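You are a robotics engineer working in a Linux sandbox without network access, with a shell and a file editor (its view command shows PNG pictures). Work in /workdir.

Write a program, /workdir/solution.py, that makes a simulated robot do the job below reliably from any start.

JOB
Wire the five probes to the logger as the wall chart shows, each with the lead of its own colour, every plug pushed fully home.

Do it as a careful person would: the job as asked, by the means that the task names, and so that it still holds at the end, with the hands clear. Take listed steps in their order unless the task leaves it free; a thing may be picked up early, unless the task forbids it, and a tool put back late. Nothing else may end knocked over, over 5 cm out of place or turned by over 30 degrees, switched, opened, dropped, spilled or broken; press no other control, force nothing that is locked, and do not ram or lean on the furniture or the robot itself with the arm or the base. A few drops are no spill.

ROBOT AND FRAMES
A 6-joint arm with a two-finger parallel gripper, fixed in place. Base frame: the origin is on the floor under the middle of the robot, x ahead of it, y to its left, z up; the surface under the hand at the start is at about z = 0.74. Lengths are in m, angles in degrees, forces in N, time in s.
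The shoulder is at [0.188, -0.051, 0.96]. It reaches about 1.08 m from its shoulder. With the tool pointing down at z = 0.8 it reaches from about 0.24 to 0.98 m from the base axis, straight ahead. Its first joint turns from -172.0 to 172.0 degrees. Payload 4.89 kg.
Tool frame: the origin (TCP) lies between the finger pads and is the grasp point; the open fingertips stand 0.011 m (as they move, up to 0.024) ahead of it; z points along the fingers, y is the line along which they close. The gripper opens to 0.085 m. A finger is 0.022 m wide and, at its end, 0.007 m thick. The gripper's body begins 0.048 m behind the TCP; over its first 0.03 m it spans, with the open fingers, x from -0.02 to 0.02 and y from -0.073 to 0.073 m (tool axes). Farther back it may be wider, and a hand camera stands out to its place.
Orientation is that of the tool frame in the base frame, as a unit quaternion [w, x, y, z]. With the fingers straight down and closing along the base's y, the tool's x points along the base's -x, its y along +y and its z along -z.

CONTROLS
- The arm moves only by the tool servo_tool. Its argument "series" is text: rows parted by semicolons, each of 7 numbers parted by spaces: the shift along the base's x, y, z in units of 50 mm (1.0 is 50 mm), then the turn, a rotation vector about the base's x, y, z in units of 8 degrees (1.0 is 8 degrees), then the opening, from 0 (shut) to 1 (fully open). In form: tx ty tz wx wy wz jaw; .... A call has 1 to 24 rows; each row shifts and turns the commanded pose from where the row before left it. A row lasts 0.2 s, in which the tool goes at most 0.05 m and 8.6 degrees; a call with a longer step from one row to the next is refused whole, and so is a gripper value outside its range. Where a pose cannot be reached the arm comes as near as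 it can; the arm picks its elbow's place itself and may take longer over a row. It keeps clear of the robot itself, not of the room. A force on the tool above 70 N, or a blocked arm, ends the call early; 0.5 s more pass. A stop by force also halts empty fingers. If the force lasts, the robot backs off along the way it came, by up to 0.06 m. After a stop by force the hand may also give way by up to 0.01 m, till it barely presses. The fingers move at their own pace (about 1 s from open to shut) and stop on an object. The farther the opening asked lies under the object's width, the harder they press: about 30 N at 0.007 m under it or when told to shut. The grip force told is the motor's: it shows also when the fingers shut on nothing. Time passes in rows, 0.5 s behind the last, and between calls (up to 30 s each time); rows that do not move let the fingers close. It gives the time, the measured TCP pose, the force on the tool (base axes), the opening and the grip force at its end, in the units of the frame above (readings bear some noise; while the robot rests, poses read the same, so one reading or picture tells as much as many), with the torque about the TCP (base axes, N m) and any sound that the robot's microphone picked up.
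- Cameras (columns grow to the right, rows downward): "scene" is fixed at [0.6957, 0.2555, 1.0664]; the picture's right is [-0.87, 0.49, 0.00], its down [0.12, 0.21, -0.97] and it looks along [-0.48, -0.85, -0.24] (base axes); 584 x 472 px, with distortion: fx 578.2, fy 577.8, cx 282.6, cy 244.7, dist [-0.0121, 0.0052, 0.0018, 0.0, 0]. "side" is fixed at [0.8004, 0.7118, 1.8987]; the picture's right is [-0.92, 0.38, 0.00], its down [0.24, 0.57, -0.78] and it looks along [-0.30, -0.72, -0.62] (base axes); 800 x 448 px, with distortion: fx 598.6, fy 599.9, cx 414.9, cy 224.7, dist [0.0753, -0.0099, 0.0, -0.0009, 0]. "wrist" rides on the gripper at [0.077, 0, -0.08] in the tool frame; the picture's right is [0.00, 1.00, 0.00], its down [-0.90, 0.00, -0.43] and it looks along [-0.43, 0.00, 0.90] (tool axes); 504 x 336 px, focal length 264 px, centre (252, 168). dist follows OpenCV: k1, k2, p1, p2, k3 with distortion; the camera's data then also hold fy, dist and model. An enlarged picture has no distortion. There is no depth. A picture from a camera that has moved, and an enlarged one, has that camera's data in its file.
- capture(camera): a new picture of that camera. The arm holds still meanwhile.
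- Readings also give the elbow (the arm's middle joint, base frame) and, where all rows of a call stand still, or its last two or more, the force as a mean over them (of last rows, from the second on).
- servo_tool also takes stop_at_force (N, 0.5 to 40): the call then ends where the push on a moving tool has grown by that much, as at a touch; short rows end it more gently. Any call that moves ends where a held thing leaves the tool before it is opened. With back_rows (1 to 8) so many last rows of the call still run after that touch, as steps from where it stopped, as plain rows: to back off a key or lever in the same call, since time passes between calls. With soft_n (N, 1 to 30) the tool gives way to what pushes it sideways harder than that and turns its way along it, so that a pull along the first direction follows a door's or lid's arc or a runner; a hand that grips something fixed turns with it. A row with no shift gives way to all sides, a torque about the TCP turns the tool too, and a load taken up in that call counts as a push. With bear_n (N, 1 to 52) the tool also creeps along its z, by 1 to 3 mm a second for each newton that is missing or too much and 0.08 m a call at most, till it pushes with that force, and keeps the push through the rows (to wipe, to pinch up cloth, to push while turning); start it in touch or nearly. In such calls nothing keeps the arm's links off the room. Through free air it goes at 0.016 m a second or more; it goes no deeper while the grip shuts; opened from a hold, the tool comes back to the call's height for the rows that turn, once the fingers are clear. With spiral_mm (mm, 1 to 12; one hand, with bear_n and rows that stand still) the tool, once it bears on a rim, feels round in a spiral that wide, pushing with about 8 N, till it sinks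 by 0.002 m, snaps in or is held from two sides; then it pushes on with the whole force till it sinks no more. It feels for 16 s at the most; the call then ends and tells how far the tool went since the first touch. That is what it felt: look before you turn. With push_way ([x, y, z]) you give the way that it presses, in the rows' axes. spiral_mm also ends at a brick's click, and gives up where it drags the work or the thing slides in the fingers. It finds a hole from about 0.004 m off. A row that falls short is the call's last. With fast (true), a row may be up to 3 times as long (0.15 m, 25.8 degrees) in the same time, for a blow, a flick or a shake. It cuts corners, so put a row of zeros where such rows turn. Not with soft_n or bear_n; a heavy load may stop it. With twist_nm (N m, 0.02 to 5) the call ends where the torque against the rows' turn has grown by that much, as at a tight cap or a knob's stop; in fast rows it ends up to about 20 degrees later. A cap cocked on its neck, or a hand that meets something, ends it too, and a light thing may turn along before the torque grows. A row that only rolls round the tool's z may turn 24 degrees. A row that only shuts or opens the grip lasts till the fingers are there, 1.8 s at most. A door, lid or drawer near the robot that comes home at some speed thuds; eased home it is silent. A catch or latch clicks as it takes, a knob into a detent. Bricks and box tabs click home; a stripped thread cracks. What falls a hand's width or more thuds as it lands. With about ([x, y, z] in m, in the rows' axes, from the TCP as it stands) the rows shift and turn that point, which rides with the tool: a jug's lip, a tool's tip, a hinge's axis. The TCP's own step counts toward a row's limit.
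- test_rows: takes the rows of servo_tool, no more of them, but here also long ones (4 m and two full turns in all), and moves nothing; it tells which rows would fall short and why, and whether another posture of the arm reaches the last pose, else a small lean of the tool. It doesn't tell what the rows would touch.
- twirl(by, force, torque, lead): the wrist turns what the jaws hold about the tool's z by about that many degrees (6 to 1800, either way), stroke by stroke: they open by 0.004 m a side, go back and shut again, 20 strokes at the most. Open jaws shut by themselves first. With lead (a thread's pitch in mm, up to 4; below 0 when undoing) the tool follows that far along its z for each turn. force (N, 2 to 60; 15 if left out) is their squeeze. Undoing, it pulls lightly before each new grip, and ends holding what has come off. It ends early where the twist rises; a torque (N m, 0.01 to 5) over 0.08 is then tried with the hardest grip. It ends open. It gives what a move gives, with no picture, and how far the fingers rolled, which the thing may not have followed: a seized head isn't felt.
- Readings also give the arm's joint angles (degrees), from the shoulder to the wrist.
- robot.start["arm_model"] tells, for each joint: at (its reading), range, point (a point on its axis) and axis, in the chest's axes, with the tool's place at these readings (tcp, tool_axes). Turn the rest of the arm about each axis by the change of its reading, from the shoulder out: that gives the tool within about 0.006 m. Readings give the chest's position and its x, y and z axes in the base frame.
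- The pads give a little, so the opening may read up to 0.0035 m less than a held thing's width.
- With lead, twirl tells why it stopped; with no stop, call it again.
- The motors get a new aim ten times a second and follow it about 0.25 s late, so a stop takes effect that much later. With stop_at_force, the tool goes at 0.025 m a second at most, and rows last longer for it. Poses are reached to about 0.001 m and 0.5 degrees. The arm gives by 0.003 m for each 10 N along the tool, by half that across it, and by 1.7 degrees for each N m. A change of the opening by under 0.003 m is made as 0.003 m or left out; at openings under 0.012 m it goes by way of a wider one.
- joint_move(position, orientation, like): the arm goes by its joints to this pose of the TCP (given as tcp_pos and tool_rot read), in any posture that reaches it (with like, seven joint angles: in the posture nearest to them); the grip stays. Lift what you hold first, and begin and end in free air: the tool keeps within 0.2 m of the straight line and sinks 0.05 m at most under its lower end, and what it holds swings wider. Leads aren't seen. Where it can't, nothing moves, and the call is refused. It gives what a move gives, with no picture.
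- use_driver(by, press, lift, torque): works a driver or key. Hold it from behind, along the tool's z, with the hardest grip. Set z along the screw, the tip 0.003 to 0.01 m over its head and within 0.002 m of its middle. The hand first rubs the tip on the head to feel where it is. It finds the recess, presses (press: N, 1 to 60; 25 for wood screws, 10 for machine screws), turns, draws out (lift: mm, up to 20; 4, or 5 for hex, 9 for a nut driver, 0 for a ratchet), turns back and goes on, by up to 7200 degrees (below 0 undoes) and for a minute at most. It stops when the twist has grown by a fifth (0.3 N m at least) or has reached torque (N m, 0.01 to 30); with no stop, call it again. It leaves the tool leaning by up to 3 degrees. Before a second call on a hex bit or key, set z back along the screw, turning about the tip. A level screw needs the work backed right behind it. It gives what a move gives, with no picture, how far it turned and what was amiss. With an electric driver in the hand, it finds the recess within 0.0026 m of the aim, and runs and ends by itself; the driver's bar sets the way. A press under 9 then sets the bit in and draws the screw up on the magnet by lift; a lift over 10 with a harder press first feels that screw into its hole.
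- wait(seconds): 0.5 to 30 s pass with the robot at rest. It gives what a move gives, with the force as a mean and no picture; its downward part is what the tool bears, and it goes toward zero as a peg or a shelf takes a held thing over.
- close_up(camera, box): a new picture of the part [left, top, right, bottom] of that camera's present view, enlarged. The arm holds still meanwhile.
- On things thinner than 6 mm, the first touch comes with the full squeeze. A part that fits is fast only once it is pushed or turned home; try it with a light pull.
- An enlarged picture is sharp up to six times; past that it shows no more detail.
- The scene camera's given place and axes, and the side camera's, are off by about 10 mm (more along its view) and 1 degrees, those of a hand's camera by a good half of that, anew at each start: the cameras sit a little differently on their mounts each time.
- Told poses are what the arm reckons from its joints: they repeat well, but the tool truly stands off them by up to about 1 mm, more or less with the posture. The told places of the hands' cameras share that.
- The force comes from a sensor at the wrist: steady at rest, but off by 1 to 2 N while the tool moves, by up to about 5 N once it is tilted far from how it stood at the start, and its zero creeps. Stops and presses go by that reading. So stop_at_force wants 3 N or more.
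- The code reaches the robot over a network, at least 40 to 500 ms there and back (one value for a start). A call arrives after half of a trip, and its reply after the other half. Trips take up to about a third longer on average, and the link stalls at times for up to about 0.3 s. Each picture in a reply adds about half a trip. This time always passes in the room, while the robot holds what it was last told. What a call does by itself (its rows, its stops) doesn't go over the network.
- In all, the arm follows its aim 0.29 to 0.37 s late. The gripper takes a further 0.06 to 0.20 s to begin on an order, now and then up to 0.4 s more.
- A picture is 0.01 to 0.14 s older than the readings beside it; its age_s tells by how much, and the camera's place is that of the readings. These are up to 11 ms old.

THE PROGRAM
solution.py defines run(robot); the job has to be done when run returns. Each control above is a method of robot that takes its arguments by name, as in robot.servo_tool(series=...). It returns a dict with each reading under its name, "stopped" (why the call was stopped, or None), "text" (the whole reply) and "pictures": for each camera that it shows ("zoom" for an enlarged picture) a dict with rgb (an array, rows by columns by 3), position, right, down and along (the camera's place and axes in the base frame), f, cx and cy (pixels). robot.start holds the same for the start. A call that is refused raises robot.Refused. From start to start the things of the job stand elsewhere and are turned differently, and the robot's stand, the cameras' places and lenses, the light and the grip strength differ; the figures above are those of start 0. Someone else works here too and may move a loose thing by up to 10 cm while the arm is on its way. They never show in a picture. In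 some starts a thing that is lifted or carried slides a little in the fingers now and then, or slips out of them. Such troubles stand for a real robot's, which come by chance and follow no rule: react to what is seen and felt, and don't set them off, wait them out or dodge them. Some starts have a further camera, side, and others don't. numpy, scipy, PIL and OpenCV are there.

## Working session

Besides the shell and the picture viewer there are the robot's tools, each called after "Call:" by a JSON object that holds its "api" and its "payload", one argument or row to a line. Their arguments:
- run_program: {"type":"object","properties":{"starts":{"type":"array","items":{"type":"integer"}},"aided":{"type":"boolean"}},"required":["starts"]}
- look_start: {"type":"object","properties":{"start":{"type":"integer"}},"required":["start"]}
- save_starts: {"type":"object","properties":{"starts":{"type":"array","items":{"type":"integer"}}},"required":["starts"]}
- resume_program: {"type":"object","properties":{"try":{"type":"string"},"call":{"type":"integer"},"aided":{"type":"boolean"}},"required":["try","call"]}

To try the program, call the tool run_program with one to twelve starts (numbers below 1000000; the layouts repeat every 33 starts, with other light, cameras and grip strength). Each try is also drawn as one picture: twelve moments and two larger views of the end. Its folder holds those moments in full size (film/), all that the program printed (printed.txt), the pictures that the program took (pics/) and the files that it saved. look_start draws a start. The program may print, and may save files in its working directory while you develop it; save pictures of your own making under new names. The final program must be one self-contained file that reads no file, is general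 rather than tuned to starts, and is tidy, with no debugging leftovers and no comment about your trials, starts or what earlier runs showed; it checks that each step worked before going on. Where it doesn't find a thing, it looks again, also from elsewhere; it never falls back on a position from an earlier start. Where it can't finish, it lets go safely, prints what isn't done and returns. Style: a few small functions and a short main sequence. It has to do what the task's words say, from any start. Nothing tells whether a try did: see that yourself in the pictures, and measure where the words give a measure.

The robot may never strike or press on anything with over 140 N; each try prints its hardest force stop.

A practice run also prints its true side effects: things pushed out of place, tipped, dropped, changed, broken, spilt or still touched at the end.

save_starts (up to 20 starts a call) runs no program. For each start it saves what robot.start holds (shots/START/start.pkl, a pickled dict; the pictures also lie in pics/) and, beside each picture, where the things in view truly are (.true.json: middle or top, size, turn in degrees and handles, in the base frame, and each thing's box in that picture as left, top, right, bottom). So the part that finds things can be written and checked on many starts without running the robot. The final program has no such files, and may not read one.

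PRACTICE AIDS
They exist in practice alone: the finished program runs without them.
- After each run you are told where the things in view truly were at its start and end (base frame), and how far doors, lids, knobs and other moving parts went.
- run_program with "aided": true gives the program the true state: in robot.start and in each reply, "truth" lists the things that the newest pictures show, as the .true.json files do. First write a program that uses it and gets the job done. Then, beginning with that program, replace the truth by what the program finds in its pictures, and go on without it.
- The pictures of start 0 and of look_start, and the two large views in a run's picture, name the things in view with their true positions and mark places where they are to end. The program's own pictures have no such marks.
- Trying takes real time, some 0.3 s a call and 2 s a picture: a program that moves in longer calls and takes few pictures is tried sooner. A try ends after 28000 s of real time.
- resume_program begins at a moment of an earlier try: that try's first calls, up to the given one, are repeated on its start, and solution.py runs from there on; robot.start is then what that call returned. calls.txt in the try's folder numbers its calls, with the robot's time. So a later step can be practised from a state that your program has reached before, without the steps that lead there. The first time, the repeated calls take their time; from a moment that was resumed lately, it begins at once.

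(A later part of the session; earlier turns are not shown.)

```bash
cd /workdir && cat src/b_rough.py src/d_survey.py src/e_chart.py src/f_plugs.py; cat dev_dbg.py build.sh tmp/ed.py tmp/rep.sh tmp/stats.py
```

```text
def find_probe_row(view, res=0.004):
    """The middle of the probes' tops, the heading of their sockets and a score from 0 to 1."""
    span = np.arange(-1.1, 1.1, res)
    ground = grid(UP * (TABLE + 0.085), way(0), way(90), span, span)
    ab = chroma(view.rgb)
    tops = [cv2.blur(view.sample(ground, colour_share(ab, c)), (7, 7)) for c in CHROMA]
    spots = []
    for top in tops:
        rows, cols = np.nonzero(top[::2, ::2] > 0.5)
        spots.append(ground[rows * 2, cols * 2])
    best = (None, None, 0.0)
    if not all(len(s) for s in spots):
        return best
    for heading in range(0, 360, 3):
        ahead, right = way(heading), way(heading - 90)
        first = spots[0][spots[0] @ ahead > 0]
        if not len(first):
            continue

        def seen(k, shift):
            at = (first + k * PITCH * right + shift * ahead)[:, 1::-1].T
            return ndimage.map_coordinates(tops[k], (at - span[0]) / res, order=1)

        fits = np.array([(seen(k, -0.008) + seen(k, 0.008)) / 2 - (seen(k, -0.06) + seen(k, 0.06)) / 2 for k in range(4)])
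        score = (fits.mean(0) + fits.min(0)) / 2
        if score.max() > best[2]:
            best = (first[score.argmax()] + 2 * PITCH * right, heading, score.max())
    return best


def find_probes(arm):
    """The rough middle of the probes' sockets and the heading into them, confirmed by the wrist camera."""
    guesses = sorted((find_probe_row(View(p)) for p in arm.robot.start["pictures"].values()), key=lambda g: -g[2])
    sweep = [(arm.hub * [1, 1, 0] + 0.62 * way(h) + UP * (TABLE + 0.085), h) for h in (-45, -75, -15, 15, 45)]
    for middle, heading in [g[:2] for g in guesses if g[2] > 0.45] + sweep:
        ahead = way(heading)
        arm.move(arm.at + ahead * np.clip((middle - arm.at) @ ahead - 0.2, 0, 0.15))
        arm.aim(middle, heading, 12, 0.36)
        middle, heading, score = find_probe_row(arm.look())
        if score > 0.7:
            return middle * [1, 1, 0] - 0.025 * way(heading) + UP * (TABLE + PROBE_HOLE), wrap(heading)
    raise Failure("the probes were not found")


def dark_discs(view, middle, right, wide, high, res=0.0002):
    """Pixels of the things that look like a socket's hole on an upright face, best first."""
    face = grid(middle, right, -UP, np.arange(-wide, wide, res), np.arange(-high, high, res))
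    half = round(0.0044 / res)
    disc = (np.hypot(*np.mgrid[-half:half + 1, -half:half + 1]) * res > 0.0022).astype(np.float32)
    match = cv2.matchTemplate(view.sample(face).max(2).astype(np.float32), disc, cv2.TM_CCOEFF_NORMED)
    peaks = np.argwhere(((match == ndimage.maximum_filter(match, half)) & (match > 0.75))[1:-1, 1:-1]) + 1
    found = []
    for row, col in sorted(peaks, key=lambda p: -match[tuple(p)]):
        down, across = (0.5 * (a - c) / (a - 2 * b + c - 1e-9) for a, b, c in (match[row - 1:row + 2, col], match[row, col - 1:col + 2]))
        found.append(view.project(face[row + half, col + half] + res * (across * right - down * UP)))
    return np.reshape(found, (-1, 2))


def socket_row(middle, heading):
    return middle + np.arange(-2, 3)[:, None] * PITCH * way(heading - 90)


def match_row(view, guess, heading):
    """The middle and heading of the row of five holes near guess, or None."""
    spots = view.meet(dark_discs(view, guess, way(heading - 90), 0.19, 0.035, 0.0004), guess, UP)
    best, most = None, 3.0
    for a, b in itertools.permutations(spots, 2):
        gaps, across = round(np.linalg.norm(b - a) / PITCH), heading_of(b - a) + 90
        if gaps in (3, 4) and abs(wrap(across - heading)) < 8:
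            for first in range(5 - gaps):
                holes = a + np.arange(-first, 5 - first)[:, None] * (b - a) / gaps
                middle = view.eye + (holes[2] - view.eye) * gaps * PITCH / np.linalg.norm(b - a)
                misses = np.linalg.norm(holes[:, None] - spots, axis=2).min(1)
                count = np.clip(1.5 - misses / 0.004, 0, 1).sum() - 5 * np.linalg.norm(middle - guess)
                if count > most:
                    best, most = (middle, across), count
    return best


def survey_row(arm, guesses, heading):
    """Finds a row of sockets near one of the guesses and takes pictures of it from several sides."""
    for (turn, tilt, distance), guess in itertools.product(((0, 30, 0.26), (10, 25, 0.22), (-10, 35, 0.3)), guesses):
        arm.aim(guess, heading + turn, tilt, distance)
        first = arm.look([84, 56, 420, 280])
        row = match_row(first, guess, heading)
        if row:
            pictures = [first.picture]
            for turn, tilt, distance, below in ((30, 20, 0.22, 5), (0, 0, 0.2, 22), (-30, 20, 0.22, 5)):
                arm.aim(row[0], row[1] + turn, tilt, distance, below)
                top = round(84 + 264 * np.tan(np.radians(below)) * 0.75)
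                pictures.append(arm.look([126, top, 378, top + 168]).picture)
            return np.append(*row), pictures
    raise Failure("a row of sockets was not found")


def adjust(rows, pictures):
    """Fits both rows of sockets and the wrist camera's mount to the holes in all the pictures."""
    def holes(x, k):
        return socket_row(x[4 * k:4 * k + 3], x[4 * k + 3])

    def errors(x):
        views = {(k, i): View(p, x[8:]) for k in (0, 1) for i, p in enumerate(pictures[k])}
        misses = [(views[k, i].project(holes(x, k)[j]) - pixel) * 0.22 / views[k, i].f for k, i, j, pixel in seen]
        return np.append(np.array(misses) / 0.0002, x[8:] / ([0.006] * 3 + [0.01] * 3))

    x = np.concatenate([*rows, np.zeros(6)])
    for window in (0.016, 0.009, 0.007):
        seen = [(k, i, j, pixel) for k in (0, 1) for i, p in enumerate(pictures[k]) for j, hole in enumerate(holes(x, k))
                for pixel in dark_discs(View(p, x[8:]), hole, way(x[4 * k + 3] - 90), window, window)[:1]]
        fit = least_squares(errors, x, loss="soft_l1", x_scale="jac")
        x = fit.x
    good = np.sum(np.abs(fit.fun[:-6]).reshape(-1, 2).max(1) < 3)
    return holes(x, 0), holes(x, 1), x[8:], good


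def survey(arm):
    """The bench's frame and its ten sockets; calibrates the wrist camera on the way."""
    for _ in range(3):
        middle, heading = find_probes(arm)
        probes, probe_pictures = survey_row(arm, [middle], heading)
        beside = probes[:3] + UP * (PORT_HOLE - PROBE_HOLE)
        ports, port_pictures = survey_row(arm, [beside + t * way(probes[3] - 90) for t in (0.29, 0.38, -0.29)], probes[3])
        probes, ports, mount, good = adjust([probes, ports], [probe_pictures, port_pictures])
        if good >= 22:
            arm.mount = mount
            return Bench(probes, ports)
    raise Failure("the sockets could not be measured")


class Bench:
    """Places by how far they lie right of the middle probe, behind the sockets' faces and above the table."""

    def __init__(self, probes, ports):
        self.probes, self.ports = probes, ports
        self.heading = heading_of(probes[4] - probes[0] + ports[4] - ports[0]) + 90
        self.origin = probes[2] * [1, 1, 0] + TABLE * UP
        self.right, self.ahead = way(self.heading - 90), way(self.heading)
        self.axes = np.array([self.right, self.ahead, UP])
        self.sockets = []

    def place(self, *local):
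        return self.origin + np.array(local) @ self.axes

    def local(self, point):
        return (point - self.origin) @ self.axes.T

    def margin(self, point):
        """How far a point lies inside the edges of the free part of the table."""
        right, ahead, _ = self.local(point)
        return min(ahead - FRONT, right - LEFT, RIGHT - right)

    def gap(self, points):
        """The least distance from the points to the devices, the wall and the plugs that are in."""
        logger = self.local(self.ports[2])[0]
        boxes = [((-0.125, 0, 0), (0.125, 0.08, 0.09)), ((logger - 0.118, 0, 0), (logger + 0.118, 0.08, 0.067)), ((-9, WALL, 0), (9, 9, 9))]
        boxes += [(self.local(s.at) - (0.007, 0.04, 0.007), self.local(s.at) + (0.007, 0, 0.007)) for s in self.sockets if s.filled]
        local = self.local(points)
        return min(np.linalg.norm(local - np.clip(local, low, high), axis=-1).min() for low, high in boxes)

    def hides(self, point, eye):
        """Whether a device or a plug that is in stands between the eye and a point."""
        return self.gap(np.linspace(point, eye, 150)) < 0.001


def read_digit(view, bench, start, res=0.0003):
    """The digit that ends the text in the box right of start, or None if it is unclear."""
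    box = view.sample(grid(start, bench.right, -UP, np.arange(0.004, 0.1, res), np.arange(-0.012, 0.012, res)))
    grey = cv2.GaussianBlur(box.mean(2), (0, 0), 1)
    paper, ink = np.percentile(grey, [75, 4])
    labels, _ = ndimage.label(grey < (paper + ink) / 2)
    glyphs = [(rows, cols) for rows, cols in ndimage.find_objects(labels)
              if 0.01 < (rows.stop - rows.start) * res < 0.02 and (cols.stop - cols.start) * res > 0.006]
    if not glyphs:
        return None
    glyph = cv2.resize(paper - grey[max(glyphs, key=lambda g: g[1].start)], (24, 32), interpolation=cv2.INTER_AREA)
    likeness = {}
    for digit, stroke in DIGITS.items():
        drawn = cv2.polylines(np.zeros((32, 24)), [np.int32(np.reshape(stroke, (-1, 2)) * (1.9, 2.7) + 2.5)], False, 1, 5)
        likeness[digit] = np.corrcoef(cv2.GaussianBlur(drawn, (0, 0), 1.5).ravel(), glyph.ravel())[0, 1]
    second, best = sorted(likeness, key=likeness.get)[-2:]
    return best if likeness[best] > max(0.6, likeness[second] + 0.08) else None


def chart_lines(view, bench, res=0.001):
    """Where each coloured line of the chart ends on the right."""
    wall = grid(bench.place(0, WALL, 0), bench.right, UP, np.arange(-0.25, 0.55, res), np.arange(0.55, 0.11, -res))
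    ab = chroma(view.rgb)
    ends = {}
    for colour in CHROMA:
        labels, _ = ndimage.label(view.sample(wall, colour_share(ab, colour, np.median(ab, (0, 1)))) > 0.3, np.ones((3, 3)))
        rows, cols = np.nonzero(labels == np.bincount(labels.ravel(), labels.ravel() > 0).argmax())
        if 0.15 < np.ptp(cols) * res < 0.5:
            ends[colour] = wall[round(rows[cols > cols.max() - 15].mean()), cols.max()]
    return ends


def read_chart(arm, bench):
    """The logger's port for each colour; white takes the one that the coloured lines leave."""
    for across, turn, distance in ((0.15, -15, 0.4), (0.18, -5, 0.38), (0.12, -25, 0.46), (0.15, -15, 0.5)):
        arm.aim(bench.place(across, WALL, 0.29), bench.heading + turn, 48, distance, -7)
        view, ports = arm.look([84, 0, 420, 224]), {}
        wide = View(dict(view.picture, f=view.f / 1.5, cx=252, cy=168), arm.mount)
        for colour, end in chart_lines(view, bench).items():
            col, row = np.clip(wide.project(end + 0.05 * bench.right), (48, 32), (456, 304)).round()
            ports[colour] = read_digit(arm.look([col - 48, row - 32, col + 48, row + 32]), bench, end)
        left = set(DIGITS) - set(ports.values())
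        if len(left) == 1:
            return dict(ports, white=left.pop())
    raise Failure("the chart could not be read")


Piece = namedtuple("Piece", "colour width at heading score crossed", defaults=(1, 0))


def bare_wood(flat, res):
    """The table as it would look with nothing on it."""
    coarse = cv2.medianBlur(cv2.resize(flat, None, fx=res / 0.003, fy=res / 0.003, interpolation=cv2.INTER_AREA), 21)
    ab = chroma(coarse)
    warmth = ab[..., 0] - ab[..., 1]
    usual = np.median(ab[warmth >= np.percentile(warmth, 30)], 0)
    other = (np.linalg.norm(ab - usual, axis=2) > 0.17) | (coarse.max(2) < 0.35 * np.median(coarse.max(2)))
    nearest = ndimage.distance_transform_edt(ndimage.binary_dilation(other, iterations=2), return_distances=False, return_indices=True)
    return cv2.resize(coarse[tuple(nearest)], flat.shape[1::-1])


class Plan:
    """A picture laid flat on the table, as maps of the leads' colours, of black and of all that is not wood."""

    def __init__(self, view, bench, rights, aheads, res):
        self.view, self.bench, self.res, self.corner = view, bench, res, np.array([rights[0], aheads[0]])
        self.ground = grid(bench.place(0, 0, BODY / 2), bench.right, bench.ahead, np.arange(*rights, res), np.arange(*aheads, res))
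        flat = view.sample(self.ground)
        seen = view.sample(self.ground, np.ones(view.rgb.shape[:2], np.float32)) > 0.99
        flat[~seen] = np.median(flat[seen], 0) if seen.any() else 0
        wood = bare_wood(flat, res)
        ab, light = chroma(flat) - chroma(wood), np.log((flat + 8.0) / (wood + 8.0))
        self.black = ramp((flat.max(2) + 8.0) / (wood.max(2) + 8.0), 0.65, 0.4)
        self.colours = {c: ramp(toward(ab, tint), 0.35, 0.75) for c, tint in ON_WOOD.items()}
        self.colours["blue"] *= 1 - self.black
        self.colours["white"] = ramp(np.linalg.norm(ab - ON_WOOD["white"], axis=2), 0.22, 0.12) * ramp(light[..., 2], 0.15, 0.45)
        strength = np.linalg.norm(ab, axis=2) + 1e-6
        self.clutter = np.maximum(ramp(strength, 0.13, 0.23), self.colours["white"])
        self.cables = {c: self.clutter * ramp(ab @ unit(tint) / strength, 0.8, 0.9) for c, tint in ON_WOOD.items()}
        self.cables["blue"] *= ramp(light[..., 0], -0.3, -0.5)
        self.cables["white"] = self.colours["white"]

    def mean(self, image, poses, *boxes):
        """Means of image over boxes (back, front, left, right) in the frames of poses (right, ahead, angle)."""
        spots = np.concatenate([np.mgrid[a:b:round((b - a) / 0.0015) * 1j + 1j, c:d:round((d - c) / 0.0015) * 1j + 1j].reshape(2, -1)
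                                for a, b, c, d in boxes], 1)
        at = (poses[:, :1] + 1j * poses[:, 1:2] + np.exp(1j * poses[:, 2:]) * (spots[0] + 1j * spots[1]) - complex(*self.corner)) / self.res
        return cv2.remap(image, at.real.astype(np.float32), at.imag.astype(np.float32), cv2.INTER_LINEAR).mean(1)

    def likeness(self, colour, poses):
        """How much there is of a coloured body with bare flanks and a black boot behind it."""
        share = self.colours[colour]
        body = self.mean(share, poses, (-0.0135, 0.0135, -0.006, 0.006))
        flanks = self.mean(share, poses, (-0.014, 0.014, 0.0075, 0.0105), (-0.014, 0.014, -0.0105, -0.0075),
                           (0.015, 0.021, -0.006, 0.006), (-0.021, -0.015, -0.006, 0.006))
        boot = self.mean(self.black, poses, (-0.022, -0.016, -0.002, 0.002))
        bare = 1 - self.mean(self.black, poses, (-0.024, -0.017, 0.007, 0.01), (-0.024, -0.017, -0.01, -0.007))
        return (body - 0.8 * flanks) * (0.4 + 0.6 * boot * (0.5 + 0.5 * bare))

    def fit(self, colour, spot):
        """The plug that best explains the maps around spot."""
        offsets = np.mgrid[-0.009:0.009:7j, -0.009:0.009:7j, 0:2 * np.pi:37j].reshape(3, -1).T
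        pose = np.append(spot, 0)
        for scale in (1, 0.4, 0.15, 0.06):
            scores = self.likeness(colour, pose + offsets)
            pose = (pose + offsets)[np.argsort(-scores)[:3 if scale < 1 else 1]].mean(0)
            offsets = np.mgrid[-0.003:0.003:7j, -0.003:0.003:7j, -0.2:0.2:9j].reshape(3, -1).T * scale
        return self.piece(colour, BODY, pose, scores.max())

    def piece(self, colour, width, pose, score):
        crossed = max(self.mean(self.clutter, pose[None], (-0.022, 0.028, side - 0.004, side + 0.004))[0] for side in (-0.014, 0.014))
        return Piece(colour, width, self.bench.place(*pose[:2], width / 2), wrap(np.degrees(pose[2]) + self.bench.heading - 90), score, crossed)

    def spots(self, image, size):
        """Where a map stands out from its surroundings at that size."""
        fine, wide = (cv2.GaussianBlur(image, (0, 0), k * size / self.res) for k in (0.3, 0.92))
        peaks = np.argwhere((fine - wide == ndimage.maximum_filter(fine - wide, round(1.15 * size / self.res))) & (fine - wide > 0.27))
        return [self.corner + peak[::-1] * self.res for peak in peaks if not self.bench.hides(self.ground[tuple(peak)], self.view.eye)]

    def plugs(self, colour):
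        fits = (self.fit(colour, spot) for spot in self.spots(self.colours[colour], BODY))
        return distinct([p for p in fits if p.score > 0.36 and not self.bench.hides(p.at - 0.02 * way(p.heading), self.view.eye)])

    def stretches(self, colour):
        """Straight pieces of a lead's cable with bare table on both sides."""
        found = []
        for spot in self.spots(self.cables[colour], 0.006):
            poses = np.array([(*spot, angle) for angle in np.radians(np.arange(0, 180, 5))])
            scores = (self.mean(self.cables[colour], poses, (-0.018, 0.018, -0.0008, 0.0008))
                      - 3 * self.mean(self.clutter, poses, (-0.014, 0.014, 0.006, 0.014), (-0.014, 0.014, -0.014, -0.006)))
            found += [self.piece(colour, CABLE, poses[scores.argmax()] + (0, 0, turn), scores.max()) for turn in (0, np.pi)]
        return [piece for piece in found if piece.score > 0.45]


def distinct(plugs):
    """The best of each group of finds that are the same plug, best first."""
    kept = []
    for plug in sorted(plugs, key=lambda p: -p.score):
        if all(np.linalg.norm(plug.at - other.at) > 0.014 for other in kept):
            kept.append(plug)
    return kept


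np.set_printoptions(precision=4, suppress=True, linewidth=220, legacy='1.25')
DEV = {}
def dbg(*a):
    with open('dbg.txt', 'a') as f:
        print(*a, file=f)
def show(bench, p):
    t, n, _ = bench.local(p.at)
    return f"{p.colour[0]}{'~' * (p.width < 0.01)}({t:.3f} {n:.3f} {wrap(p.heading - bench.heading):.0f} s{p.score:.2f}" + (f" c{p.crossed:.2f})" if p.crossed > 0.005 else ")")
def dev_bench(arm, bench):
    import pickle
    DEV['bench'] = bench
    pickle.dump(dict(probes=bench.probes, ports=bench.ports, mount=arm.mount), open('bench.pkl', 'wb'))
def dev_look(arm, tag):
    if 'truth' not in arm.robot.start:
        return
    r = arm.robot.close_up(camera='wrist', box=[189, 168, 315, 294])
    ps = [t for t in r['truth'] if 'plug' in t['name']]
    if ps:
        t = min(ps, key=lambda t: np.linalg.norm(t['centre'] - arm.at - arm.axes @ [0, 0, 0.02]))
        dbg('  hand', tag, (arm.axes.T @ (t['centre'] - arm.at) * 1000).round(1), t.get('tilt'), round(arm.tilt))
def dev_snap(arm):
    if 'truth' in arm.robot.start:
        arm.robot.capture(camera='scene')
def dev_twin(arm, bench, colour):
    if 'truth' in arm.robot.start:
        r = arm.robot.capture(camera='scene')
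        ps = [t for t in r['truth'] if t['name'] == colour + ' plug' and np.linalg.norm(t['centre'] - arm.at) > 0.06]
        dbg('  twin', bench.local(arm.at).round(3), [(bench.local(np.array(t['centre'])).round(3).tolist(), t.get('tilt')) for t in ps])
cd /workdir && cat src/*.py dev_dbg.py > solution.py && python3 -c "import solution"
def sub(f,a,b):
    s=open(f).read(); assert s.count(a)==1,(f,a,s.count(a)); open(f,'w').write(s.replace(a,b))
def between(f,a,b,new):
    s=open(f).read(); i=s.index(a); j=s.index(b,i) if b else len(s); open(f,'w').write(s[:i]+new+s[j:])
A,B,C,D,E,F,G,H=[f'/workdir/src/{n}.py' for n in 'a_base b_rough c_arm d_survey e_chart f_plugs g_handle h_work'.split()]
for d in $(ls -d /workdir/runs/$1_*); do echo "== $d"; python3 /workdir/tmp/show.py $d | cut -c1-${2:-400}; done
import re,glob,sys,numpy as np
rows=[]
for f in sorted(glob.glob('/workdir/runs/0*/dbg.txt')):
    run=f.split('/')[3]
    if int(run[:3])<int(sys.argv[1]): continue
    cyc=re.split(r'\nSCAN',open(f).read())
    for i,c in enumerate(cyc):
        ls=c.split('\n')
        k=[j for j,l in enumerate(ls) if 'closer' in l]
        if not k: continue
        m=re.search(r"\['(\w)(~?)\((\S+) (\S+) (\S+) s([\d.]+)(?: c([\d.]+))?",ls[k[-1]])
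        if not m: continue
        rest=ls[k[-1]+1:]
        if any('unplug' in l for l in rest): continue
        g=[l for l in rest if l.startswith('  grip')]
        sp=[l for l in rest if 'spiral' in l]
        ok=any('push True' in l for l in rest)
        gg=re.match(r'  grip \S+ (\S+) \[\s*(\S+)\s+(\S+)\s+(\S+)\s*\] (\S+)',g[0]).groups() if g else None
        rows.append((m[2],float(m[7] or 0),float(m[6]),run,i,m[1],'hoist' if any('hoist' in l for l in rest) else '',gg,len(sp),ok))
B=[r for r in rows if not r[0]]
print(len(B),'body grasps; clear:',sum(r[1]<0.05 for r in B),'ok',sum(r[9] for r in B if r[1]<0.05))
for r in sorted(B):
    if r[1]>=0.05 or not r[9] or r[2]<0.8 or abs(float(r[7][3]))>2: print(*r[1:])
print('cables')
for r in sorted(rows):
    if r[0]: print(*r[1:8])
```

```bash
cd /workdir && ls runs | tail -40; python3 tmp/stats.py 27 | tail -60
```

```text
033_start12
033_start46
034_start37
034_start61
034_start66
035_start12
036_start40
037_start35
037_start44
037_start53
037_start63
039_start53
040_start53
041_start1007
041_start38
041_start39
041_start68
042_start34
042_start36
042_start41
042_start42
042_start43
042_start47
043_start45
043_start48
043_start49
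043_start51
043_start52
043_start55
043_start56
043_start57
043_start58
043_start70
043_start79
043_start86
044_start57
045_start79
046_start57
047_start79
048_start57
0.4 0.69 043_start70 7 y  ('0.0128', '7.3', '-0.5', '11.9', '1.0') 1 False
0.4 0.92 041_start39 7 r hoist ('0.0129', '-0.5', '-0.8', '0.2', '0.2') 1 True
0.41 0.7 028_start40 6 y  ('0.0177', '7.5', '5.', '13.2', '1.2') 0 False
0.42 0.88 028_start46 10 w  None 0 False
0.43 0.89 028_start46 11 w  None 0 False
0.44 0.87 037_start63 4 y  ('0.0128', '-0.1', '-0.8', '1.5', '0.2') 1 True
0.48 0.87 041_start39 6 r hoist ('0.0133', '5.2', '-8.6', '8.7', '1.4') 0 False
0.58 0.46 043_start79 8 y  None 0 False
0.59 0.73 028_start46 3 y  None 0 False
0.63 0.59 028_start46 7 y  None 0 False
0.69 0.79 043_start51 7 y  None 0 False
0.71 0.69 028_start46 5 y  None 0 False
0.74 0.73 043_start51 11 y  None 0 False
0.75 0.89 033_start46 1 y  ('0.0131', '-0.8', '-1.', '0.7', '0.3') 1 True
0.76 0.66 043_start79 9 y  ('0.0137', '0.2', '2.1', '6.2', '6.6') 0 False
0.79 0.81 043_start51 8 y  None 0 False
cables
0.0 0.68 027_start0 15 w  ('0.002', '-0.4', '0.2', '3.2', '4.3')
0.0 0.79 028_start40 0 w  ('0.0036', '0.6', '2.3', '10.4', '0.9')
0.0 0.82 041_start1007 3 w  ('0.0032', '-1.5', '1.', '11.5', '1.3')
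0.0 0.82 041_start38 7 r  ('0.0081', '-2.4', '1.7', '5.3', '1.4')
0.0 0.83 042_start41 2 w  ('0.0027', '-0.6', '2.4', '6.1', '0.7')
0.0 0.84 041_start38 2 w  ('0.0027', '-0.6', '0.', '-0.4', '1.9')
0.0 0.88 042_start34 2 w  ('0.0028', '-1.3', '2.7', '7.', '1.0')
0.0 0.91 027_start0 18 w  ('0.0007', '1.3', '2.9', '6.1', '0.2')
0.0 0.91 041_start39 0 w  ('0.0037', '-2.', '-0.5', '13.9', '1.8')
0.0 0.91 043_start48 3 w  ('0.0028', '0.2', '-0.7', '7.', '0.9')
0.0 0.93 027_start21 6 w  ('0.0032', '-0.2', '-0.6', '0.5', '1.3')
0.0 0.94 034_start66 0 w  ('0.0032', '0.', '-1.6', '1.', '1.1')
0.0 0.98 027_start0 16 w  ('0.0024', '-0.1', '0.6', '5.6', '0.6')
0.0 0.99 027_start0 0 w  ('0.0031', '0.', '0.4', '8.1', '0.9')
0.0 1.0 028_start46 4 y  ('0.0025', '-1.9', '-1.3', '5.', '0.4')
0.0 1.0 028_start46 8 y  ('0.0025', '-1.1', '-1.', '0.3', '0.7')
0.0 1.0 043_start58 3 r  ('0.0035', '-0.3', '-0.2', '-0.1', '1.2')
0.01 1.0 043_start51 4 y  ('0.0027', '0.5', '1.3', '0.5', '0.7')
0.02 1.0 037_start44 2 y  ('0.0025', '0.1', '-0.7', '0.', '1.6')
0.03 0.81 037_start35 2 y  ('0.0077', '-1.2', '1.3', '7.8', '1.0')
0.06 0.56 027_start21 0 y  ('0.0028', '1.4', '-2.1', '3.', '5.5')
0.06 0.9 043_start58 0 y  ('0.0032', '0.', '-0.1', '0.3', '1.7')
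0.07 0.78 037_start35 0 y  ('0.0077', '-0.5', '1.3', '8.1', '0.8')
0.08 0.99 042_start43 4 y  ('0.003', '0.1', '-0.1', '0.5', '0.8')
0.12 0.99 041_start1007 8 r  ('0.0036', '-2.', '3.', '9.3', '0.9')
0.14 0.99 043_start51 12 y  ('0.0032', '0.1', '3.2', '6.', '0.7')
0.15 0.61 028_start46 15 w  ('0.0032', '-1.7', '-0.8', '2.5', '4.3')
0.16 0.69 034_start61 0 y  ('0.0036', '1.5', '-0.5', '3.2', '3.7')
0.17 0.9 043_start57 32 w  ('0.0027', '0.2', '0.4', '0.8', '1.1')
0.18 0.82 037_start35 1 y  ('0.0', '-0.2', '0.6', '1.2', '4.1')
0.18 1.0 034_start37 5 r  ('0.0024', '-1.7', '2.', '6.9', '0.5')
0.2 0.5 037_start63 2 y  ('0.0035', '-0.4', '-0.1', '0.2', '4.8')
0.2 0.74 043_start57 20 w  ('0.002', '-0.4', '0.4', '9.7', '0.8')
0.2 1.0 042_start34 5 y  ('0.0028', '-0.2', '-0.3', '0.2', '0.3')
0.21 0.77 034_start66 5 r  ('0.0032', '-0.3', '0.3', '5.2', '0.7')
0.24 0.91 043_start79 2 r  ('0.0032', '-0.7', '1.4', '7.5', '0.6')
0.28 0.46 043_start79 6 g  ('0.0032', '-1.', '-0.9', '2.5', '4.1')
0.29 0.61 043_start55 4 y  ('0.0', '0.3', '0.1', '0.5', '4.8')
0.33 0.95 034_start37 17 r  ('0.0032', '5.5', '4.8', '15.9', '0.7')
0.34 0.53 028_start46 17 r  None
0.36 0.71 043_start57 26 w  ('0.0025', '-0.2', '-1.3', '2.1', '4.3')
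0.43 0.68 041_start39 5 r  ('0.0', '-1.9', '0.3', '1.8', '3.9')
0.56 0.57 037_start44 1 y  None
```

```bash
cd /workdir && python3 tmp/stats.py 27 | head -75; python3 tmp/show.py runs/043_start57 | cut -c1-260 | head -150
```

```text
360 body grasps; clear: 307 ok 298
0.0 0.55 027_start21 4 w  ('0.0176', '0.1', '0.2', '0.6', '0.8') 0 False
0.0 0.56 027_start0 6 r  ('0.0133', '0.1', '0.4', '0.4', '-0.5') 1 True
0.0 0.7 027_start0 5 r hoist ('0.0139', '5.3', '-5.3', '5.2', '0.3') 1 True
0.0 0.73 027_start0 7 b hoist ('0.0129', '0.1', '0.2', '0.2', '0.2') 1 True
0.0 0.91 034_start37 7 r  ('0.0132', '-0.1', '0.4', '-0.4', '0.6') 1 False
0.0 0.92 034_start37 4 r hoist ('0.0132', '-0.6', '0.3', '0.8', '0.2') 1 False
0.0 0.92 042_start42 6 y  None 0 False
0.0 0.95 037_start44 11 g hoist ('0.0133', '0.3', '0.8', '3.', '0.2') 1 True
0.0 0.96 043_start57 2 g hoist ('0.0132', '-0.1', '0.3', '0.9', '0.3') 2 False
0.0 0.97 043_start57 4 w  ('0.0127', '-0.8', '0.4', '1.', '-0.2') 1 False
0.02 0.61 034_start37 10 r  None 0 False
0.03 0.76 037_start44 3 y hoist ('0.0183', '-0.2', '0.4', '0.3', '0.1') 1 True
0.03 0.83 028_start40 2 w  ('0.0177', '0.1', '0.', '-0.2', '-0.5') 0 False
0.04 0.78 041_start1007 10 r hoist ('0.0128', '-0.1', '0.4', '-1.', '-0.6') 1 False
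0.05 0.93 042_start42 9 b  ('0.0132', '0.6', '-0.2', '0.5', '0.1') 1 True
0.05 0.94 043_start49 0 r hoist ('0.0127', '-0.3', '-0.1', '0.1', '-0.5') 1 True
0.06 0.86 028_start46 21 g  ('0.0131', '-0.7', '-1.4', '0.8', '-0.1') 1 True
0.06 0.95 037_start44 5 r hoist ('0.0127', '-0.4', '0.5', '0.2', '-0.6') 1 True
0.07 0.67 034_start37 12 r  None 0 False
0.07 0.88 043_start52 4 y hoist ('0.0132', '0.6', '0.1', '1.2', '0.2') 1 True
0.07 0.89 043_start49 5 y  ('0.0132', '-0.2', '0.7', '0.7', '0.0') 1 True
0.07 0.94 042_start41 5 y hoist ('0.0128', '-0.3', '0.3', '-0.1', '0.8') 1 True
0.08 0.86 043_start79 13 g  ('0.0131', '0.2', '0.2', '0.', '-0.3') 1 True
0.08 0.93 034_start66 3 y hoist ('0.0132', '-0.6', '-0.5', '0.', '0.8') 1 True
0.08 0.94 043_start52 5 y  ('0.0132', '0.3', '-0.1', '1.2', '0.6') 1 True
0.08 0.94 043_start79 5 g  None 0 False
0.1 0.91 041_start1007 13 r hoist ('0.0128', '1.1', '-0.3', '-0.3', '-0.6') 1 True
0.11 0.84 043_start79 11 y  ('0.0127', '-0.8', '0.2', '0.3', '0.3') 1 True
0.12 0.95 034_start37 6 r hoist ('0.0132', '-0.1', '0.3', '-0.9', '-0.1') 1 True
0.12 0.96 028_start46 18 r hoist ('0.0127', '-0.8', '-1.1', '0.1', '-0.1') 1 True
0.13 0.86 028_start40 8 y  ('0.0128', '1.6', '-0.4', '3.', '0.2') 1 True
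0.13 0.93 028_start40 12 r  ('0.0133', '-0.2', '-0.9', '1.1', '0.4') 1 True
0.14 0.65 041_start1007 9 r hoist ('0.0168', '0.', '-0.2', '-0.4', '0.1') 1 False
0.15 0.68 043_start70 4 y  ('0.0184', '0.2', '-0.9', '1.', '0.6') 3 False
0.15 0.92 034_start37 1 y  ('0.0132', '-0.1', '0.4', '-0.5', '0.3') 1 True
0.17 0.84 042_start43 5 y hoist ('0.0133', '0.1', '0.4', '0.5', '-0.1') 1 True
0.17 0.91 042_start34 3 w hoist ('0.014', '-1.1', '1.4', '5.2', '0.6') 1 True
0.18 0.63 041_start1007 14 r  ('0.018', '0.5', '-0.3', '-0.3', '0.1') 1 False
0.2 0.94 043_start57 21 w  ('0.0132', '-1.', '-0.5', '-0.1', '0.2') 1 False
0.21 0.9 042_start47 3 y  ('0.0133', '2.4', '-0.4', '2.5', '0.2') 1 True
0.22 0.92 028_start46 14 w  None 0 False
0.23 0.97 028_start40 3 w  ('0.0128', '-0.7', '0.', '1.', '0.1') 1 True
0.24 0.92 028_start46 13 w  None 0 False
0.27 0.9 043_start55 5 y hoist ('0.0131', '-0.1', '0.', '1.5', '0.4') 1 True
0.27 0.95 041_start1007 15 r  ('0.0133', '-0.2', '-0.3', '0.9', '-0.3') 1 True
0.31 0.95 028_start46 19 r  ('0.0127', '-0.8', '-0.6', '-0.3', '0.1') 1 True
0.32 0.73 028_start40 5 y  ('0.0184', '5.3', '6.', '13.5', '1.2') 0 False
0.35 0.55 043_start70 6 y  ('0.0128', '-0.8', '-0.4', '0.3', '0.0') 0 False
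0.35 0.84 034_start37 18 r  ('0.0132', '-0.1', '0.4', '0.5', '0.2') 1 False
0.37 0.92 043_start70 3 y  ('0.0132', '-1.', '-0.1', '0.8', '-0.1') 2 False
0.38 0.48 043_start57 33 w  ('0.0', '-1.6', '1.8', '0.9', '6.4') 0 False
0.4 0.69 043_start70 7 y  ('0.0128', '7.3', '-0.5', '11.9', '1.0') 1 False
0.4 0.92 041_start39 7 r hoist ('0.0129', '-0.5', '-0.8', '0.2', '0.2') 1 True
0.41 0.7 028_start40 6 y  ('0.0177', '7.5', '5.', '13.2', '1.2') 0 False
0.42 0.88 028_start46 10 w  None 0 False
0.43 0.89 028_start46 11 w  None 0 False
0.44 0.87 037_start63 4 y  ('0.0128', '-0.1', '-0.8', '1.5', '0.2') 1 True
0.48 0.87 041_start39 6 r hoist ('0.0133', '5.2', '-8.6', '8.7', '1.4') 0 False
0.58 0.46 043_start79 8 y  None 0 False
0.59 0.73 028_start46 3 y  None 0 False
0.63 0.59 028_start46 7 y  None 0 False
0.69 0.79 043_start51 7 y  None 0 False
0.71 0.69 028_start46 5 y  None 0 False
0.74 0.73 043_start51 11 y  None 0 False
0.75 0.89 033_start46 1 y  ('0.0131', '-0.8', '-1.', '0.7', '0.3') 1 True
0.76 0.66 043_start79 9 y  ('0.0137', '0.2', '2.1', '6.2', '6.6') 0 False
0.79 0.81 043_start51 8 y  None 0 False
cables
0.0 0.68 027_start0 15 w  ('0.002', '-0.4', '0.2', '3.2', '4.3')
0.0 0.79 028_start40 0 w  ('0.0036', '0.6', '2.3', '10.4', '0.9')
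0.0 0.82 041_start1007 3 w  ('0.0032', '-1.5', '1.', '11.5', '1.3')
0.0 0.82 041_start38 7 r  ('0.0081', '-2.4', '1.7', '5.3', '1.4')
0.0 0.83 042_start41 2 w  ('0.0027', '-0.6', '2.4', '6.1', '0.7')
0.0 0.84 041_start38 2 w  ('0.0027', '-0.6', '0.', '-0.4', '1.9')
2 SCAN 175  | PICK g(0.476 -0.143 -151 s0.90) 0 | closer [g(0.476 -0.144 -151 s0.96)] | grip 191 0.0132 [-0.1 0.3 0.9] 0.3 | hoist [0.3 -0.2 0.] | spiral 2 [0.3 4.1 -2.0] sank None | spiral 9 [-0.0 1.9 0.0] sank None | set down [-0.02 -0.14 0.029] [0. 0. 0.] |
4 SCAN 388  | PICK w(0.365 -0.223 -102 s0.88) 0 | closer [w(0.366 -0.222 -100 s0.97)] | grip 403 0.0127 [-0.8 0.4 1.] -0.2 | spiral 2 [-0.1 9.4 1.4] sank None | push False -20.8 [0.8 1.5 -1.3] -1.0 | grip 443 0.0127 [-0.5 0.3 0.3] 0.4
5 SCAN 456  | PICK None None | grip 474 0.0127 [-0.8 0.1 0.5] -0.4 | unplug True [-0.3 -0.3 0.3] pop | hoist [0.35 -0.2 0.] | !move 502 r8F [-0.000 -0.000 -0.107] [-3.2 1.8 -1.2] | spiral 2 [0.2 10.5 -0.2] sank None | push True -15.8 [-0.5 -4.0 3.8] -1.8
6 SCAN 541  | PICK None None
7 SCAN 550  | PICK None None
9 SCAN 656  | PICK None None
11 SCAN 724  | PICK None None
13 SCAN 820  | PICK None None
15 SCAN 883  | PICK None None
17 SCAN 990  | PICK None None
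19 SCAN 1053  | PICK None None
20 SCAN 1061  | PICK w~(0.295 -0.070 -5 s0.47 c0.26) 0 | closer [w~(0.285 -0.064 -10 s0.74 c0.20)] | grip 1077 0.002 [-0.4 0.4 9.7] 0.8 | set down [0.336 -0.198 0.024] [0.013 0.058 0.] | !move 1079 r2F [0.017 -0.007 -0.096] [1.5 -1.2 -1.9] | !move 1081 r1F [0.
21 SCAN 1095  | PICK w(0.293 -0.027 17 s0.88 c0.14) 30 -13 | closer [w(0.295 -0.024 16 s0.94 c0.20)] | grip 1110 0.0132 [-1. -0.5 -0.1] 0.2 | spiral 2 [0.1 12.2 2.1] sank None | push False -22.5 [0.0 -3.1 1.4] 9.5 | grip 1144 0.0127 [-0.2 -0.2 0.4] -0.0
22 SCAN 1155  | PICK None None
23 SCAN 1163  | grip 1181 0.0132 [-2.4 -1.6 0.5] 0.8 | unplug True [-0.1 0.1 0.6] pop | hoist [0.29 -0.2 0.] | !move 1209 r9F [-0.000 -0.001 -0.105] [-2.7 1.9 -2.] | spiral 2 [0.1 9.1 0.8] sank None | push True -16.5 [0.6 -4.5 3.3] -2.7
24 SCAN 1252  | PICK None None
25 SCAN 1260  | PICK None None
26 SCAN 1269  | PICK w~(0.275 -0.076 -45 s0.77 c0.35) 0 | closer [w~(0.282 -0.076 -35 s0.71 c0.36)] | !move 1282 r3F [-0. -0.000 0.005] [0.1 -0.3 2.5] | grip 1284 0.0025 [-0.2 -1.3 2.1] 4.3 | set down [0.335 -0.209 0.024] [0.014 0.069 0.] | !move 1286 r2F [0.0
27 SCAN 1302  | PICK None None
28 SCAN 1311  | PICK None None
29 SCAN 1320  | grip 1336 0.0132 [0. 1. 0.9] 0.2 | unplug True [-0.5 -0.2 0.4] pop | hoist [0.29 -0.2 0.] | !move 1352 r7F [0.003 -0.003 -0.108] [1.1 -0.2 -0.7] | spiral 2 [0.3 9.6 0.3] sank None | push True -16.4 [-0.0 -3.0 2.8] -2.1
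30 SCAN 1385  | PICK None None
31 SCAN 1394  | PICK None None
32 SCAN 1403  | PICK w~(0.097 -0.167 -80 s0.84 c0.23) 0 | closer [w~(0.096 -0.168 -90 s0.90 c0.17)] | !move 1416 r3F [-0.000 0.000 0.001] [-0.1 0.4 1.] | grip 1417 0.0027 [0.2 0.4 0.8] 1.1 | set down [0.205 -0.253 0.024] [0.185 0.133 0.] | !move 1429 r14F [0.0
33 SCAN 1459  | PICK w(0.169 -0.149 139 s0.68 c0.34) 0 | closer [w(0.162 -0.155 137 s0.48 c0.38)] | grip 1477 0.0 [-1.6 1.8 0.9] 6.4
OK 0:r 1:r 3:w 8:g 10:g 12:y 14:y 16:b 18:b 34:w
outs 10 -0.2 0.8 0.97 []
All ten plugs are home.
```

```bash
cd /workdir && grep -c "push True" runs/0[2-4]*/dbg.txt | awk -F: '{s+=$2} END {print s}'; grep -B3 -A3 "push False" runs/02[5-9]*/dbg.txt runs/0[34]*/dbg.txt | cut -c1-200
```

```text
372
runs/028_start46/dbg.txt-   !move 567 None [0.0338 0.0307 0.0149] [-1.2  0.6  0.1]
runs/028_start46/dbg.txt-  spiral [ 0.979   7.0148 -5.8244]  it sank and bears again, or is held from t None
runs/028_start46/dbg.txt-   !move 599 stopped in row 14: the force on the tool changed by as much as was ask [-0.0146  0.0147  0.0008] [-3.8  0.5  2.3]
runs/028_start46/dbg.txt:  push False -18.7 [ 2.3453 -3.0315  2.3   ] -4.8
runs/028_start46/dbg.txt-  grip 612 0.008 [-2.5 -0.4  0.1] 0.6
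runs/028_start46/dbg.txt-   !move 616 stopped in row 15: the force on the tool changed by as much as was ask [-0.0143  0.014   0.0001] [-5.   1.8  2.5]
runs/028_start46/dbg.txt-  push True -37.5 [ 2.2814 -4.7995  2.5   ] -2.3
--
runs/034_start37/dbg.txt-  hoist [ 0.22 -0.2   0.  ]
runs/034_start37/dbg.txt-  spiral [-0.6046  7.2605  4.5847]  it sank and bears again, or is held from t None
runs/034_start37/dbg.txt-   !move 414 stopped in row 18: the force on the tool changed by as much as was ask [-0.0085  0.0093 -0.0011] [-4.5  3.7  2. ]
runs/034_start37/dbg.txt:  push False -10.3 [ 0.5579 -5.799   2.    ] -4.5
runs/034_start37/dbg.txt-  grip 427 0.0 [-0.2  0.3 -0.4] 0.5
runs/034_start37/dbg.txt-SCAN 439 ['r(-0.095 -0.021 146 s0.65 c0.13)', 'r(0.139 -0.072 55 s0.73 c0.40)', 'b(-0.218 -0.185 163 s0.85 c0.01)', 'b(-0.191 -0.239 163 s0.83)', 'g(0.462 -0.243 161 s0.79)', 
runs/034_start37/dbg.txt-PICK r(0.139 -0.072 55 s0.73 c0.40) 0
--
runs/034_start37/dbg.txt-  grip 595 0.0132 [-0.1  0.4 -0.4] 0.6
runs/034_start37/dbg.txt-  spiral [-0.7579  6.3878  4.3075]  it sank and bears again, or is held from t None
runs/034_start37/dbg.txt-   !move 631 stopped in row 18: the force on the tool changed by as much as was ask [-0.0093  0.0103 -0.0003] [-3.9  4.1  0.7]
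runs/034_start37/dbg.txt:  push False -11.6 [-0.149  -5.6567  0.7   ] -8.1
runs/034_start37/dbg.txt-  grip 644 0.0 [-0.7  0.5 -0.9] -0.5
runs/034_start37/dbg.txt-SCAN 656 ['r(0.264 -0.039 -19 s0.43 c0.01)', 'b(-0.218 -0.185 162 s0.84 c0.01)', 'b(-0.191 -0.239 164 s0.83)', 'g(0.462 -0.243 161 s0.78)', 'g(0.439 -0.188 159 s0.73)']
runs/034_start37/dbg.txt-PICK None None
--
runs/034_start37/dbg.txt-  grip 1057 0.0132 [-0.1  0.4  0.5] 0.2
runs/034_start37/dbg.txt-  spiral [-1.0712 12.3278 -1.5006]  it sank and bears again, or is held from t None
runs/034_start37/dbg.txt-   !move 1080 stopped in row 16: the force on the tool changed by as much as was ask [-0.0147  0.0146 -0.0015] [-2.4  3.4  1.1]
runs/034_start37/dbg.txt:  push False -13.9 [-0.7126 -4.1003  1.1   ] -5.1
runs/034_start37/dbg.txt-  grip 1094 0.0076 [ 0.1  1.1 -0.3] -0.1
runs/034_start37/dbg.txt-   !move 1097 stopped in row 15: the force on the tool changed by as much as was ask [-0.0153  0.0154 -0.0015] [-2.5  3.4  2. ]
runs/034_start37/dbg.txt:  push False -40.4 [-0.642  -4.1711  2.    ] -2.0
runs/034_start37/dbg.txt-  out the red probe 0.6 1.16
runs/034_start37/dbg.txt-  out the yellow probe 0.6 1.3
runs/034_start37/dbg.txt-  out the blue probe 0.6 1.04
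--
runs/034_start37/dbg.txt-  out port 3 0.2 1.31
runs/034_start37/dbg.txt-  grip 1118 0.0076 [-0.1  1.  -0.8] -0.3
runs/034_start37/dbg.txt-   !move 1122 stopped in row 15: the force on the tool changed by as much as was ask [-0.0151  0.0153 -0.0011] [-3.   3.7  2.3]
runs/034_start37/dbg.txt:  push False -40.1 [-0.5013 -4.7369  2.3   ] -2.6
runs/034_start37/dbg.txt-  out the red probe 0.8 1.17
runs/034_start37/dbg.txt-  out the yellow probe 1.0 1.33
runs/034_start37/dbg.txt-  out the blue probe 0.8 1.05
--
runs/034_start37/dbg.txt-  out port 3 0.4 1.35
runs/034_start37/dbg.txt-  grip 1140 0.0076 [ 0.5  0.8 -0.5] -0.1
runs/034_start37/dbg.txt-   !move 1144 stopped in row 15: the force on the tool changed by as much as was ask [-0.0147  0.0154 -0.0015] [-2.7  3.5  2.1]
runs/034_start37/dbg.txt:  push False -40.1 [-0.5716 -4.3833  2.1   ] -2.3
runs/034_start37/dbg.txt-  out the red probe 0.8 1.18
runs/034_start37/dbg.txt-  out the yellow probe 0.8 1.32
runs/034_start37/dbg.txt-  out the blue probe 0.6 1.03
--
runs/035_start12/dbg.txt-  spiral [-0.2593  3.7324  3.0833]  it sank and bears again, or is held from t None
runs/035_start12/dbg.txt-  spiral [-0.3057  8.0401  0.1414]  it sank and bears again, or is held from t None
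runs/035_start12/dbg.txt-   !move 195 stopped in row 12: the force on the tool changed by as much as was ask [-0.0176  0.0175  0.0011] [-1.2  3.8  1.9]
runs/035_start12/dbg.txt:  push False -23.9 [-1.8256 -3.5422  1.9   ] 7.3
runs/035_start12/dbg.txt-  grip 208 0.0081 [-2.5  2.1 -0.3] -0.1
runs/035_start12/dbg.txt-   !move 212 stopped in row 17: the force on the tool changed by as much as was ask [-0.014   0.0129  0.0009] [-1.9  3.8  1.6]
runs/035_start12/dbg.txt-  push True -36.3 [-1.3288 -4.0354  1.6   ] -2.4
--
runs/041_start1007/dbg.txt-  hoist [ 0.26 -0.2   0.  ]
runs/041_start1007/dbg.txt-  spiral 2 [-0.9439 20.7059 -9.9708]  it sank and bears again, or is held from t None
runs/041_start1007/dbg.txt-   !move 741 stopped in row 11: the force on the tool changed by as much as was ask [-0.0183  0.0185  0.    ] [-3.7  3.   0.5]
runs/041_start1007/dbg.txt:  push False -11.3 [ 0.512  -4.7358  0.5   ] 0.0
runs/041_start1007/dbg.txt-  grip 751 0.0 [ 0.8  0.3 -0.1] -0.2
runs/041_start1007/dbg.txt-SCAN 762 ['r(0.238 -0.185 -107 s0.81)', 'r(-0.111 -0.017 -44 s0.79 c0.35)', 'g(0.519 -0.049 -169 s0.87)', 'g(0.567 -0.086 -168 s0.85)']
runs/041_start1007/dbg.txt-PICK None None 
--
runs/041_start1007/dbg.txt-  hoist [ 0.26 -0.2   0.  ]
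runs/041_start1007/dbg.txt-  spiral 2 [ 0.6289 10.3043  4.7872]  it sank and bears again, or is held from t None
runs/041_start1007/dbg.txt-   !move 843 stopped in row 18: the force on the tool changed by as much as was ask [-0.0112  0.0115  0.0002] [-4.4  2.5  2. ]
runs/041_start1007/dbg.txt:  push False -11.3 [ 1.361  -4.8742  2.    ] -3.0
runs/041_start1007/dbg.txt-  grip 854 0.0 [ 0.5  0.1 -0.3] 0.1
runs/041_start1007/dbg.txt-SCAN 864 ['r(0.232 -0.200 -158 s0.81 c0.08)', 'r(-0.099 -0.029 -36 s0.85 c0.06)', 'g(0.519 -0.049 -168 s0.85 c0.01)', 'g(0.567 -0.086 -167 s0.82 c0.03)']
runs/041_start1007/dbg.txt-PICK g(0.519 -0.049 -168 s0.85 c0.01) 0 
--
runs/041_start1007/dbg.txt-  grip 1122 0.018 [ 0.5 -0.3 -0.3] 0.1
runs/041_start1007/dbg.txt-  spiral 2 [-3.374  15.9015  2.7431]  None
runs/041_start1007/dbg.txt-   !move 1160 stopped in row 13: the force on the tool changed by as much as was ask [-0.0158  0.0158  0.0017] [-2.8  2.4 -0.2]
runs/041_start1007/dbg.txt:  push False -10.6 [ 0.2961 -3.6759 -0.2   ] -2.3
runs/041_start1007/dbg.txt-   !move 1163 stopped in row 2: the force on the tool changed by as much as was aske [ 0.0005  0.0001 -0.0062] [-1.1  1.2  1.9]
runs/041_start1007/dbg.txt-  grip 1173 0.0 [ 0.4  0.  -0.3] -0.1
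runs/041_start1007/dbg.txt-SCAN 1184 ['r(0.269 -0.059 7 s0.84 c0.15)']
--
runs/042_start43/dbg.txt-  grip 732 0.0133 [-0.4  0.3  0.3] 0.1
runs/042_start43/dbg.txt-  spiral 2 [ 0.0236 11.2623  1.8149]  it sank and bears again, or is held from t None
runs/042_start43/dbg.txt-   !move 758 stopped in row 12: the force on the tool changed by as much as was ask [-0.0175  0.0171  0.0004] [-2.   3.6  0.8]
runs/042_start43/dbg.txt:  push False -18.4 [-1.1192 -3.9633  0.8   ] -2.5
runs/042_start43/dbg.txt-  grip 772 0.008 [-0.3 -0.6 -0.7] -0.1
runs/042_start43/dbg.txt-   !move 776 stopped in row 16: the force on the tool changed by as much as was ask [-0.0145  0.0126 -0.0002] [-2.2  1.5  1.4]
runs/042_start43/dbg.txt-  push True -36.6 [ 0.503  -2.6148  1.4   ] -2.2
--
runs/043_start48/dbg.txt-  hoist [ 0.3 -0.2  0. ]
runs/043_start48/dbg.txt-  spiral 2 [-0.1716 10.3654  0.6194]  it sank and bears again, or is held from t None
runs/043_start48/dbg.txt-   !move 336 stopped in row 11: the force on the tool changed by as much as was ask [-0.0177  0.0175 -0.0002] [-3.4  2.1  1.2]
runs/043_start48/dbg.txt:  push False -20.6 [ 0.913  -3.8906  1.2   ] -0.9
runs/043_start48/dbg.txt-  grip 349 0.008 [-2.5  3.4  0.9] -0.2
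runs/043_start48/dbg.txt-   !move 353 stopped in row 15: the force on the tool changed by as much as was ask [-0.0145  0.0135 -0.0009] [-3.   1.7  2. ]
runs/043_start48/dbg.txt-  push True -38.6 [ 0.9139 -3.3249  2.    ] -2.7
--
runs/043_start51/dbg.txt-  hoist [ 0.28 -0.22  0.  ]
runs/043_start51/dbg.txt-  spiral 2 [-0.3631  9.2018  2.4957]  it sank and bears again, or is held from t None
runs/043_start51/dbg.txt-   !move 858 stopped in row 14: the force on the tool changed by as much as was ask [-0.015   0.0153 -0.0019] [ 1.4 -0.4 -1.2]
runs/043_start51/dbg.txt:  push False -18.2 [-0.7069  1.2729 -1.2   ] -1.9
runs/043_start51/dbg.txt-  grip 869 0.0084 [0.5 1.  0.1] -0.4
runs/043_start51/dbg.txt-   !move 873 stopped in row 16: the force on the tool changed by as much as was ask [-0.0135  0.0139 -0.0011] [-1.   4.2  2.5]
runs/043_start51/dbg.txt-  push True -37.3 [-2.2634 -3.6765  2.5   ] -2.4
--
runs/043_start57/dbg.txt-  grip 403 0.0127 [-0.8  0.4  1. ] -0.2
runs/043_start57/dbg.txt-  spiral 2 [-0.116   9.4368  1.4648]  it sank and bears again, or is held from t None
runs/043_start57/dbg.txt-   !move 429 stopped in row 12: the force on the tool changed by as much as was ask [-0.0165  0.0159 -0.0011] [ 0.5 -1.7 -1.3]
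runs/043_start57/dbg.txt:  push False -20.8 [ 0.853   1.5532 -1.3   ] -1.0
runs/043_start57/dbg.txt-  grip 443 0.0127 [-0.5  0.3  0.3] 0.4
runs/043_start57/dbg.txt-SCAN 456 ['y(0.175 -0.255 78 s0.87 c0.01)', 'y(0.122 -0.284 77 s0.87 c0.11)', 'b(-0.170 -0.255 -174 s0.90)', 'b(-0.214 -0.213 -177 s0.88)', 'g(0.291 -0.198 -58 s0.89)', 'g(-0.
runs/043_start57/dbg.txt-PICK None None 
--
runs/043_start57/dbg.txt-  grip 1110 0.0132 [-1.  -0.5 -0.1] 0.2
runs/043_start57/dbg.txt-  spiral 2 [ 0.1381 12.2977  2.14  ]  it sank and bears again, or is held from t None
runs/043_start57/dbg.txt-   !move 1132 stopped in row 11: the force on the tool changed by as much as was ask [-0.0176  0.0176 -0.0002] [-2.3  2.2  1.4]
runs/043_start57/dbg.txt:  push False -22.5 [ 0.0615 -3.1822  1.4   ] 9.5
runs/043_start57/dbg.txt-  grip 1144 0.0127 [-0.2 -0.2  0.4] -0.0
runs/043_start57/dbg.txt-SCAN 1155 ['w(0.284 -0.015 3 s0.83)']
runs/043_start57/dbg.txt-PICK None None 
--
runs/043_start70/dbg.txt-   !move 700 None [-0.0031  0.0012 -0.0046] [-0.6 -0.1 -0.6]
runs/043_start70/dbg.txt-  spiral 2 [1.9554 9.1618 6.9753]  None
runs/043_start70/dbg.txt-   !move 738 stopped in row 18: the force on the tool changed by as much as was ask [-0.0099  0.0091  0.001 ] [-2.7  3.   2.2]
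runs/043_start70/dbg.txt:  push False -10.0 [-0.1945 -4.0314  2.2   ] 0.2
runs/043_start70/dbg.txt-  grip 752 0.0 [-0.3  0.2  0.4] -0.6
runs/043_start70/dbg.txt-SCAN 763 ['y(0.330 -0.029 -17 s0.74 c0.12)', 'b(-0.216 -0.185 164 s0.89)', 'b(-0.189 -0.239 164 s0.88)', 'g(0.464 -0.239 161 s0.81)', 'g(0.441 -0.184 160 s0.79)', 'w(-0.093 -0
runs/043_start70/dbg.txt-PICK w(-0.093 -0.140 83 s0.86) 0 
```

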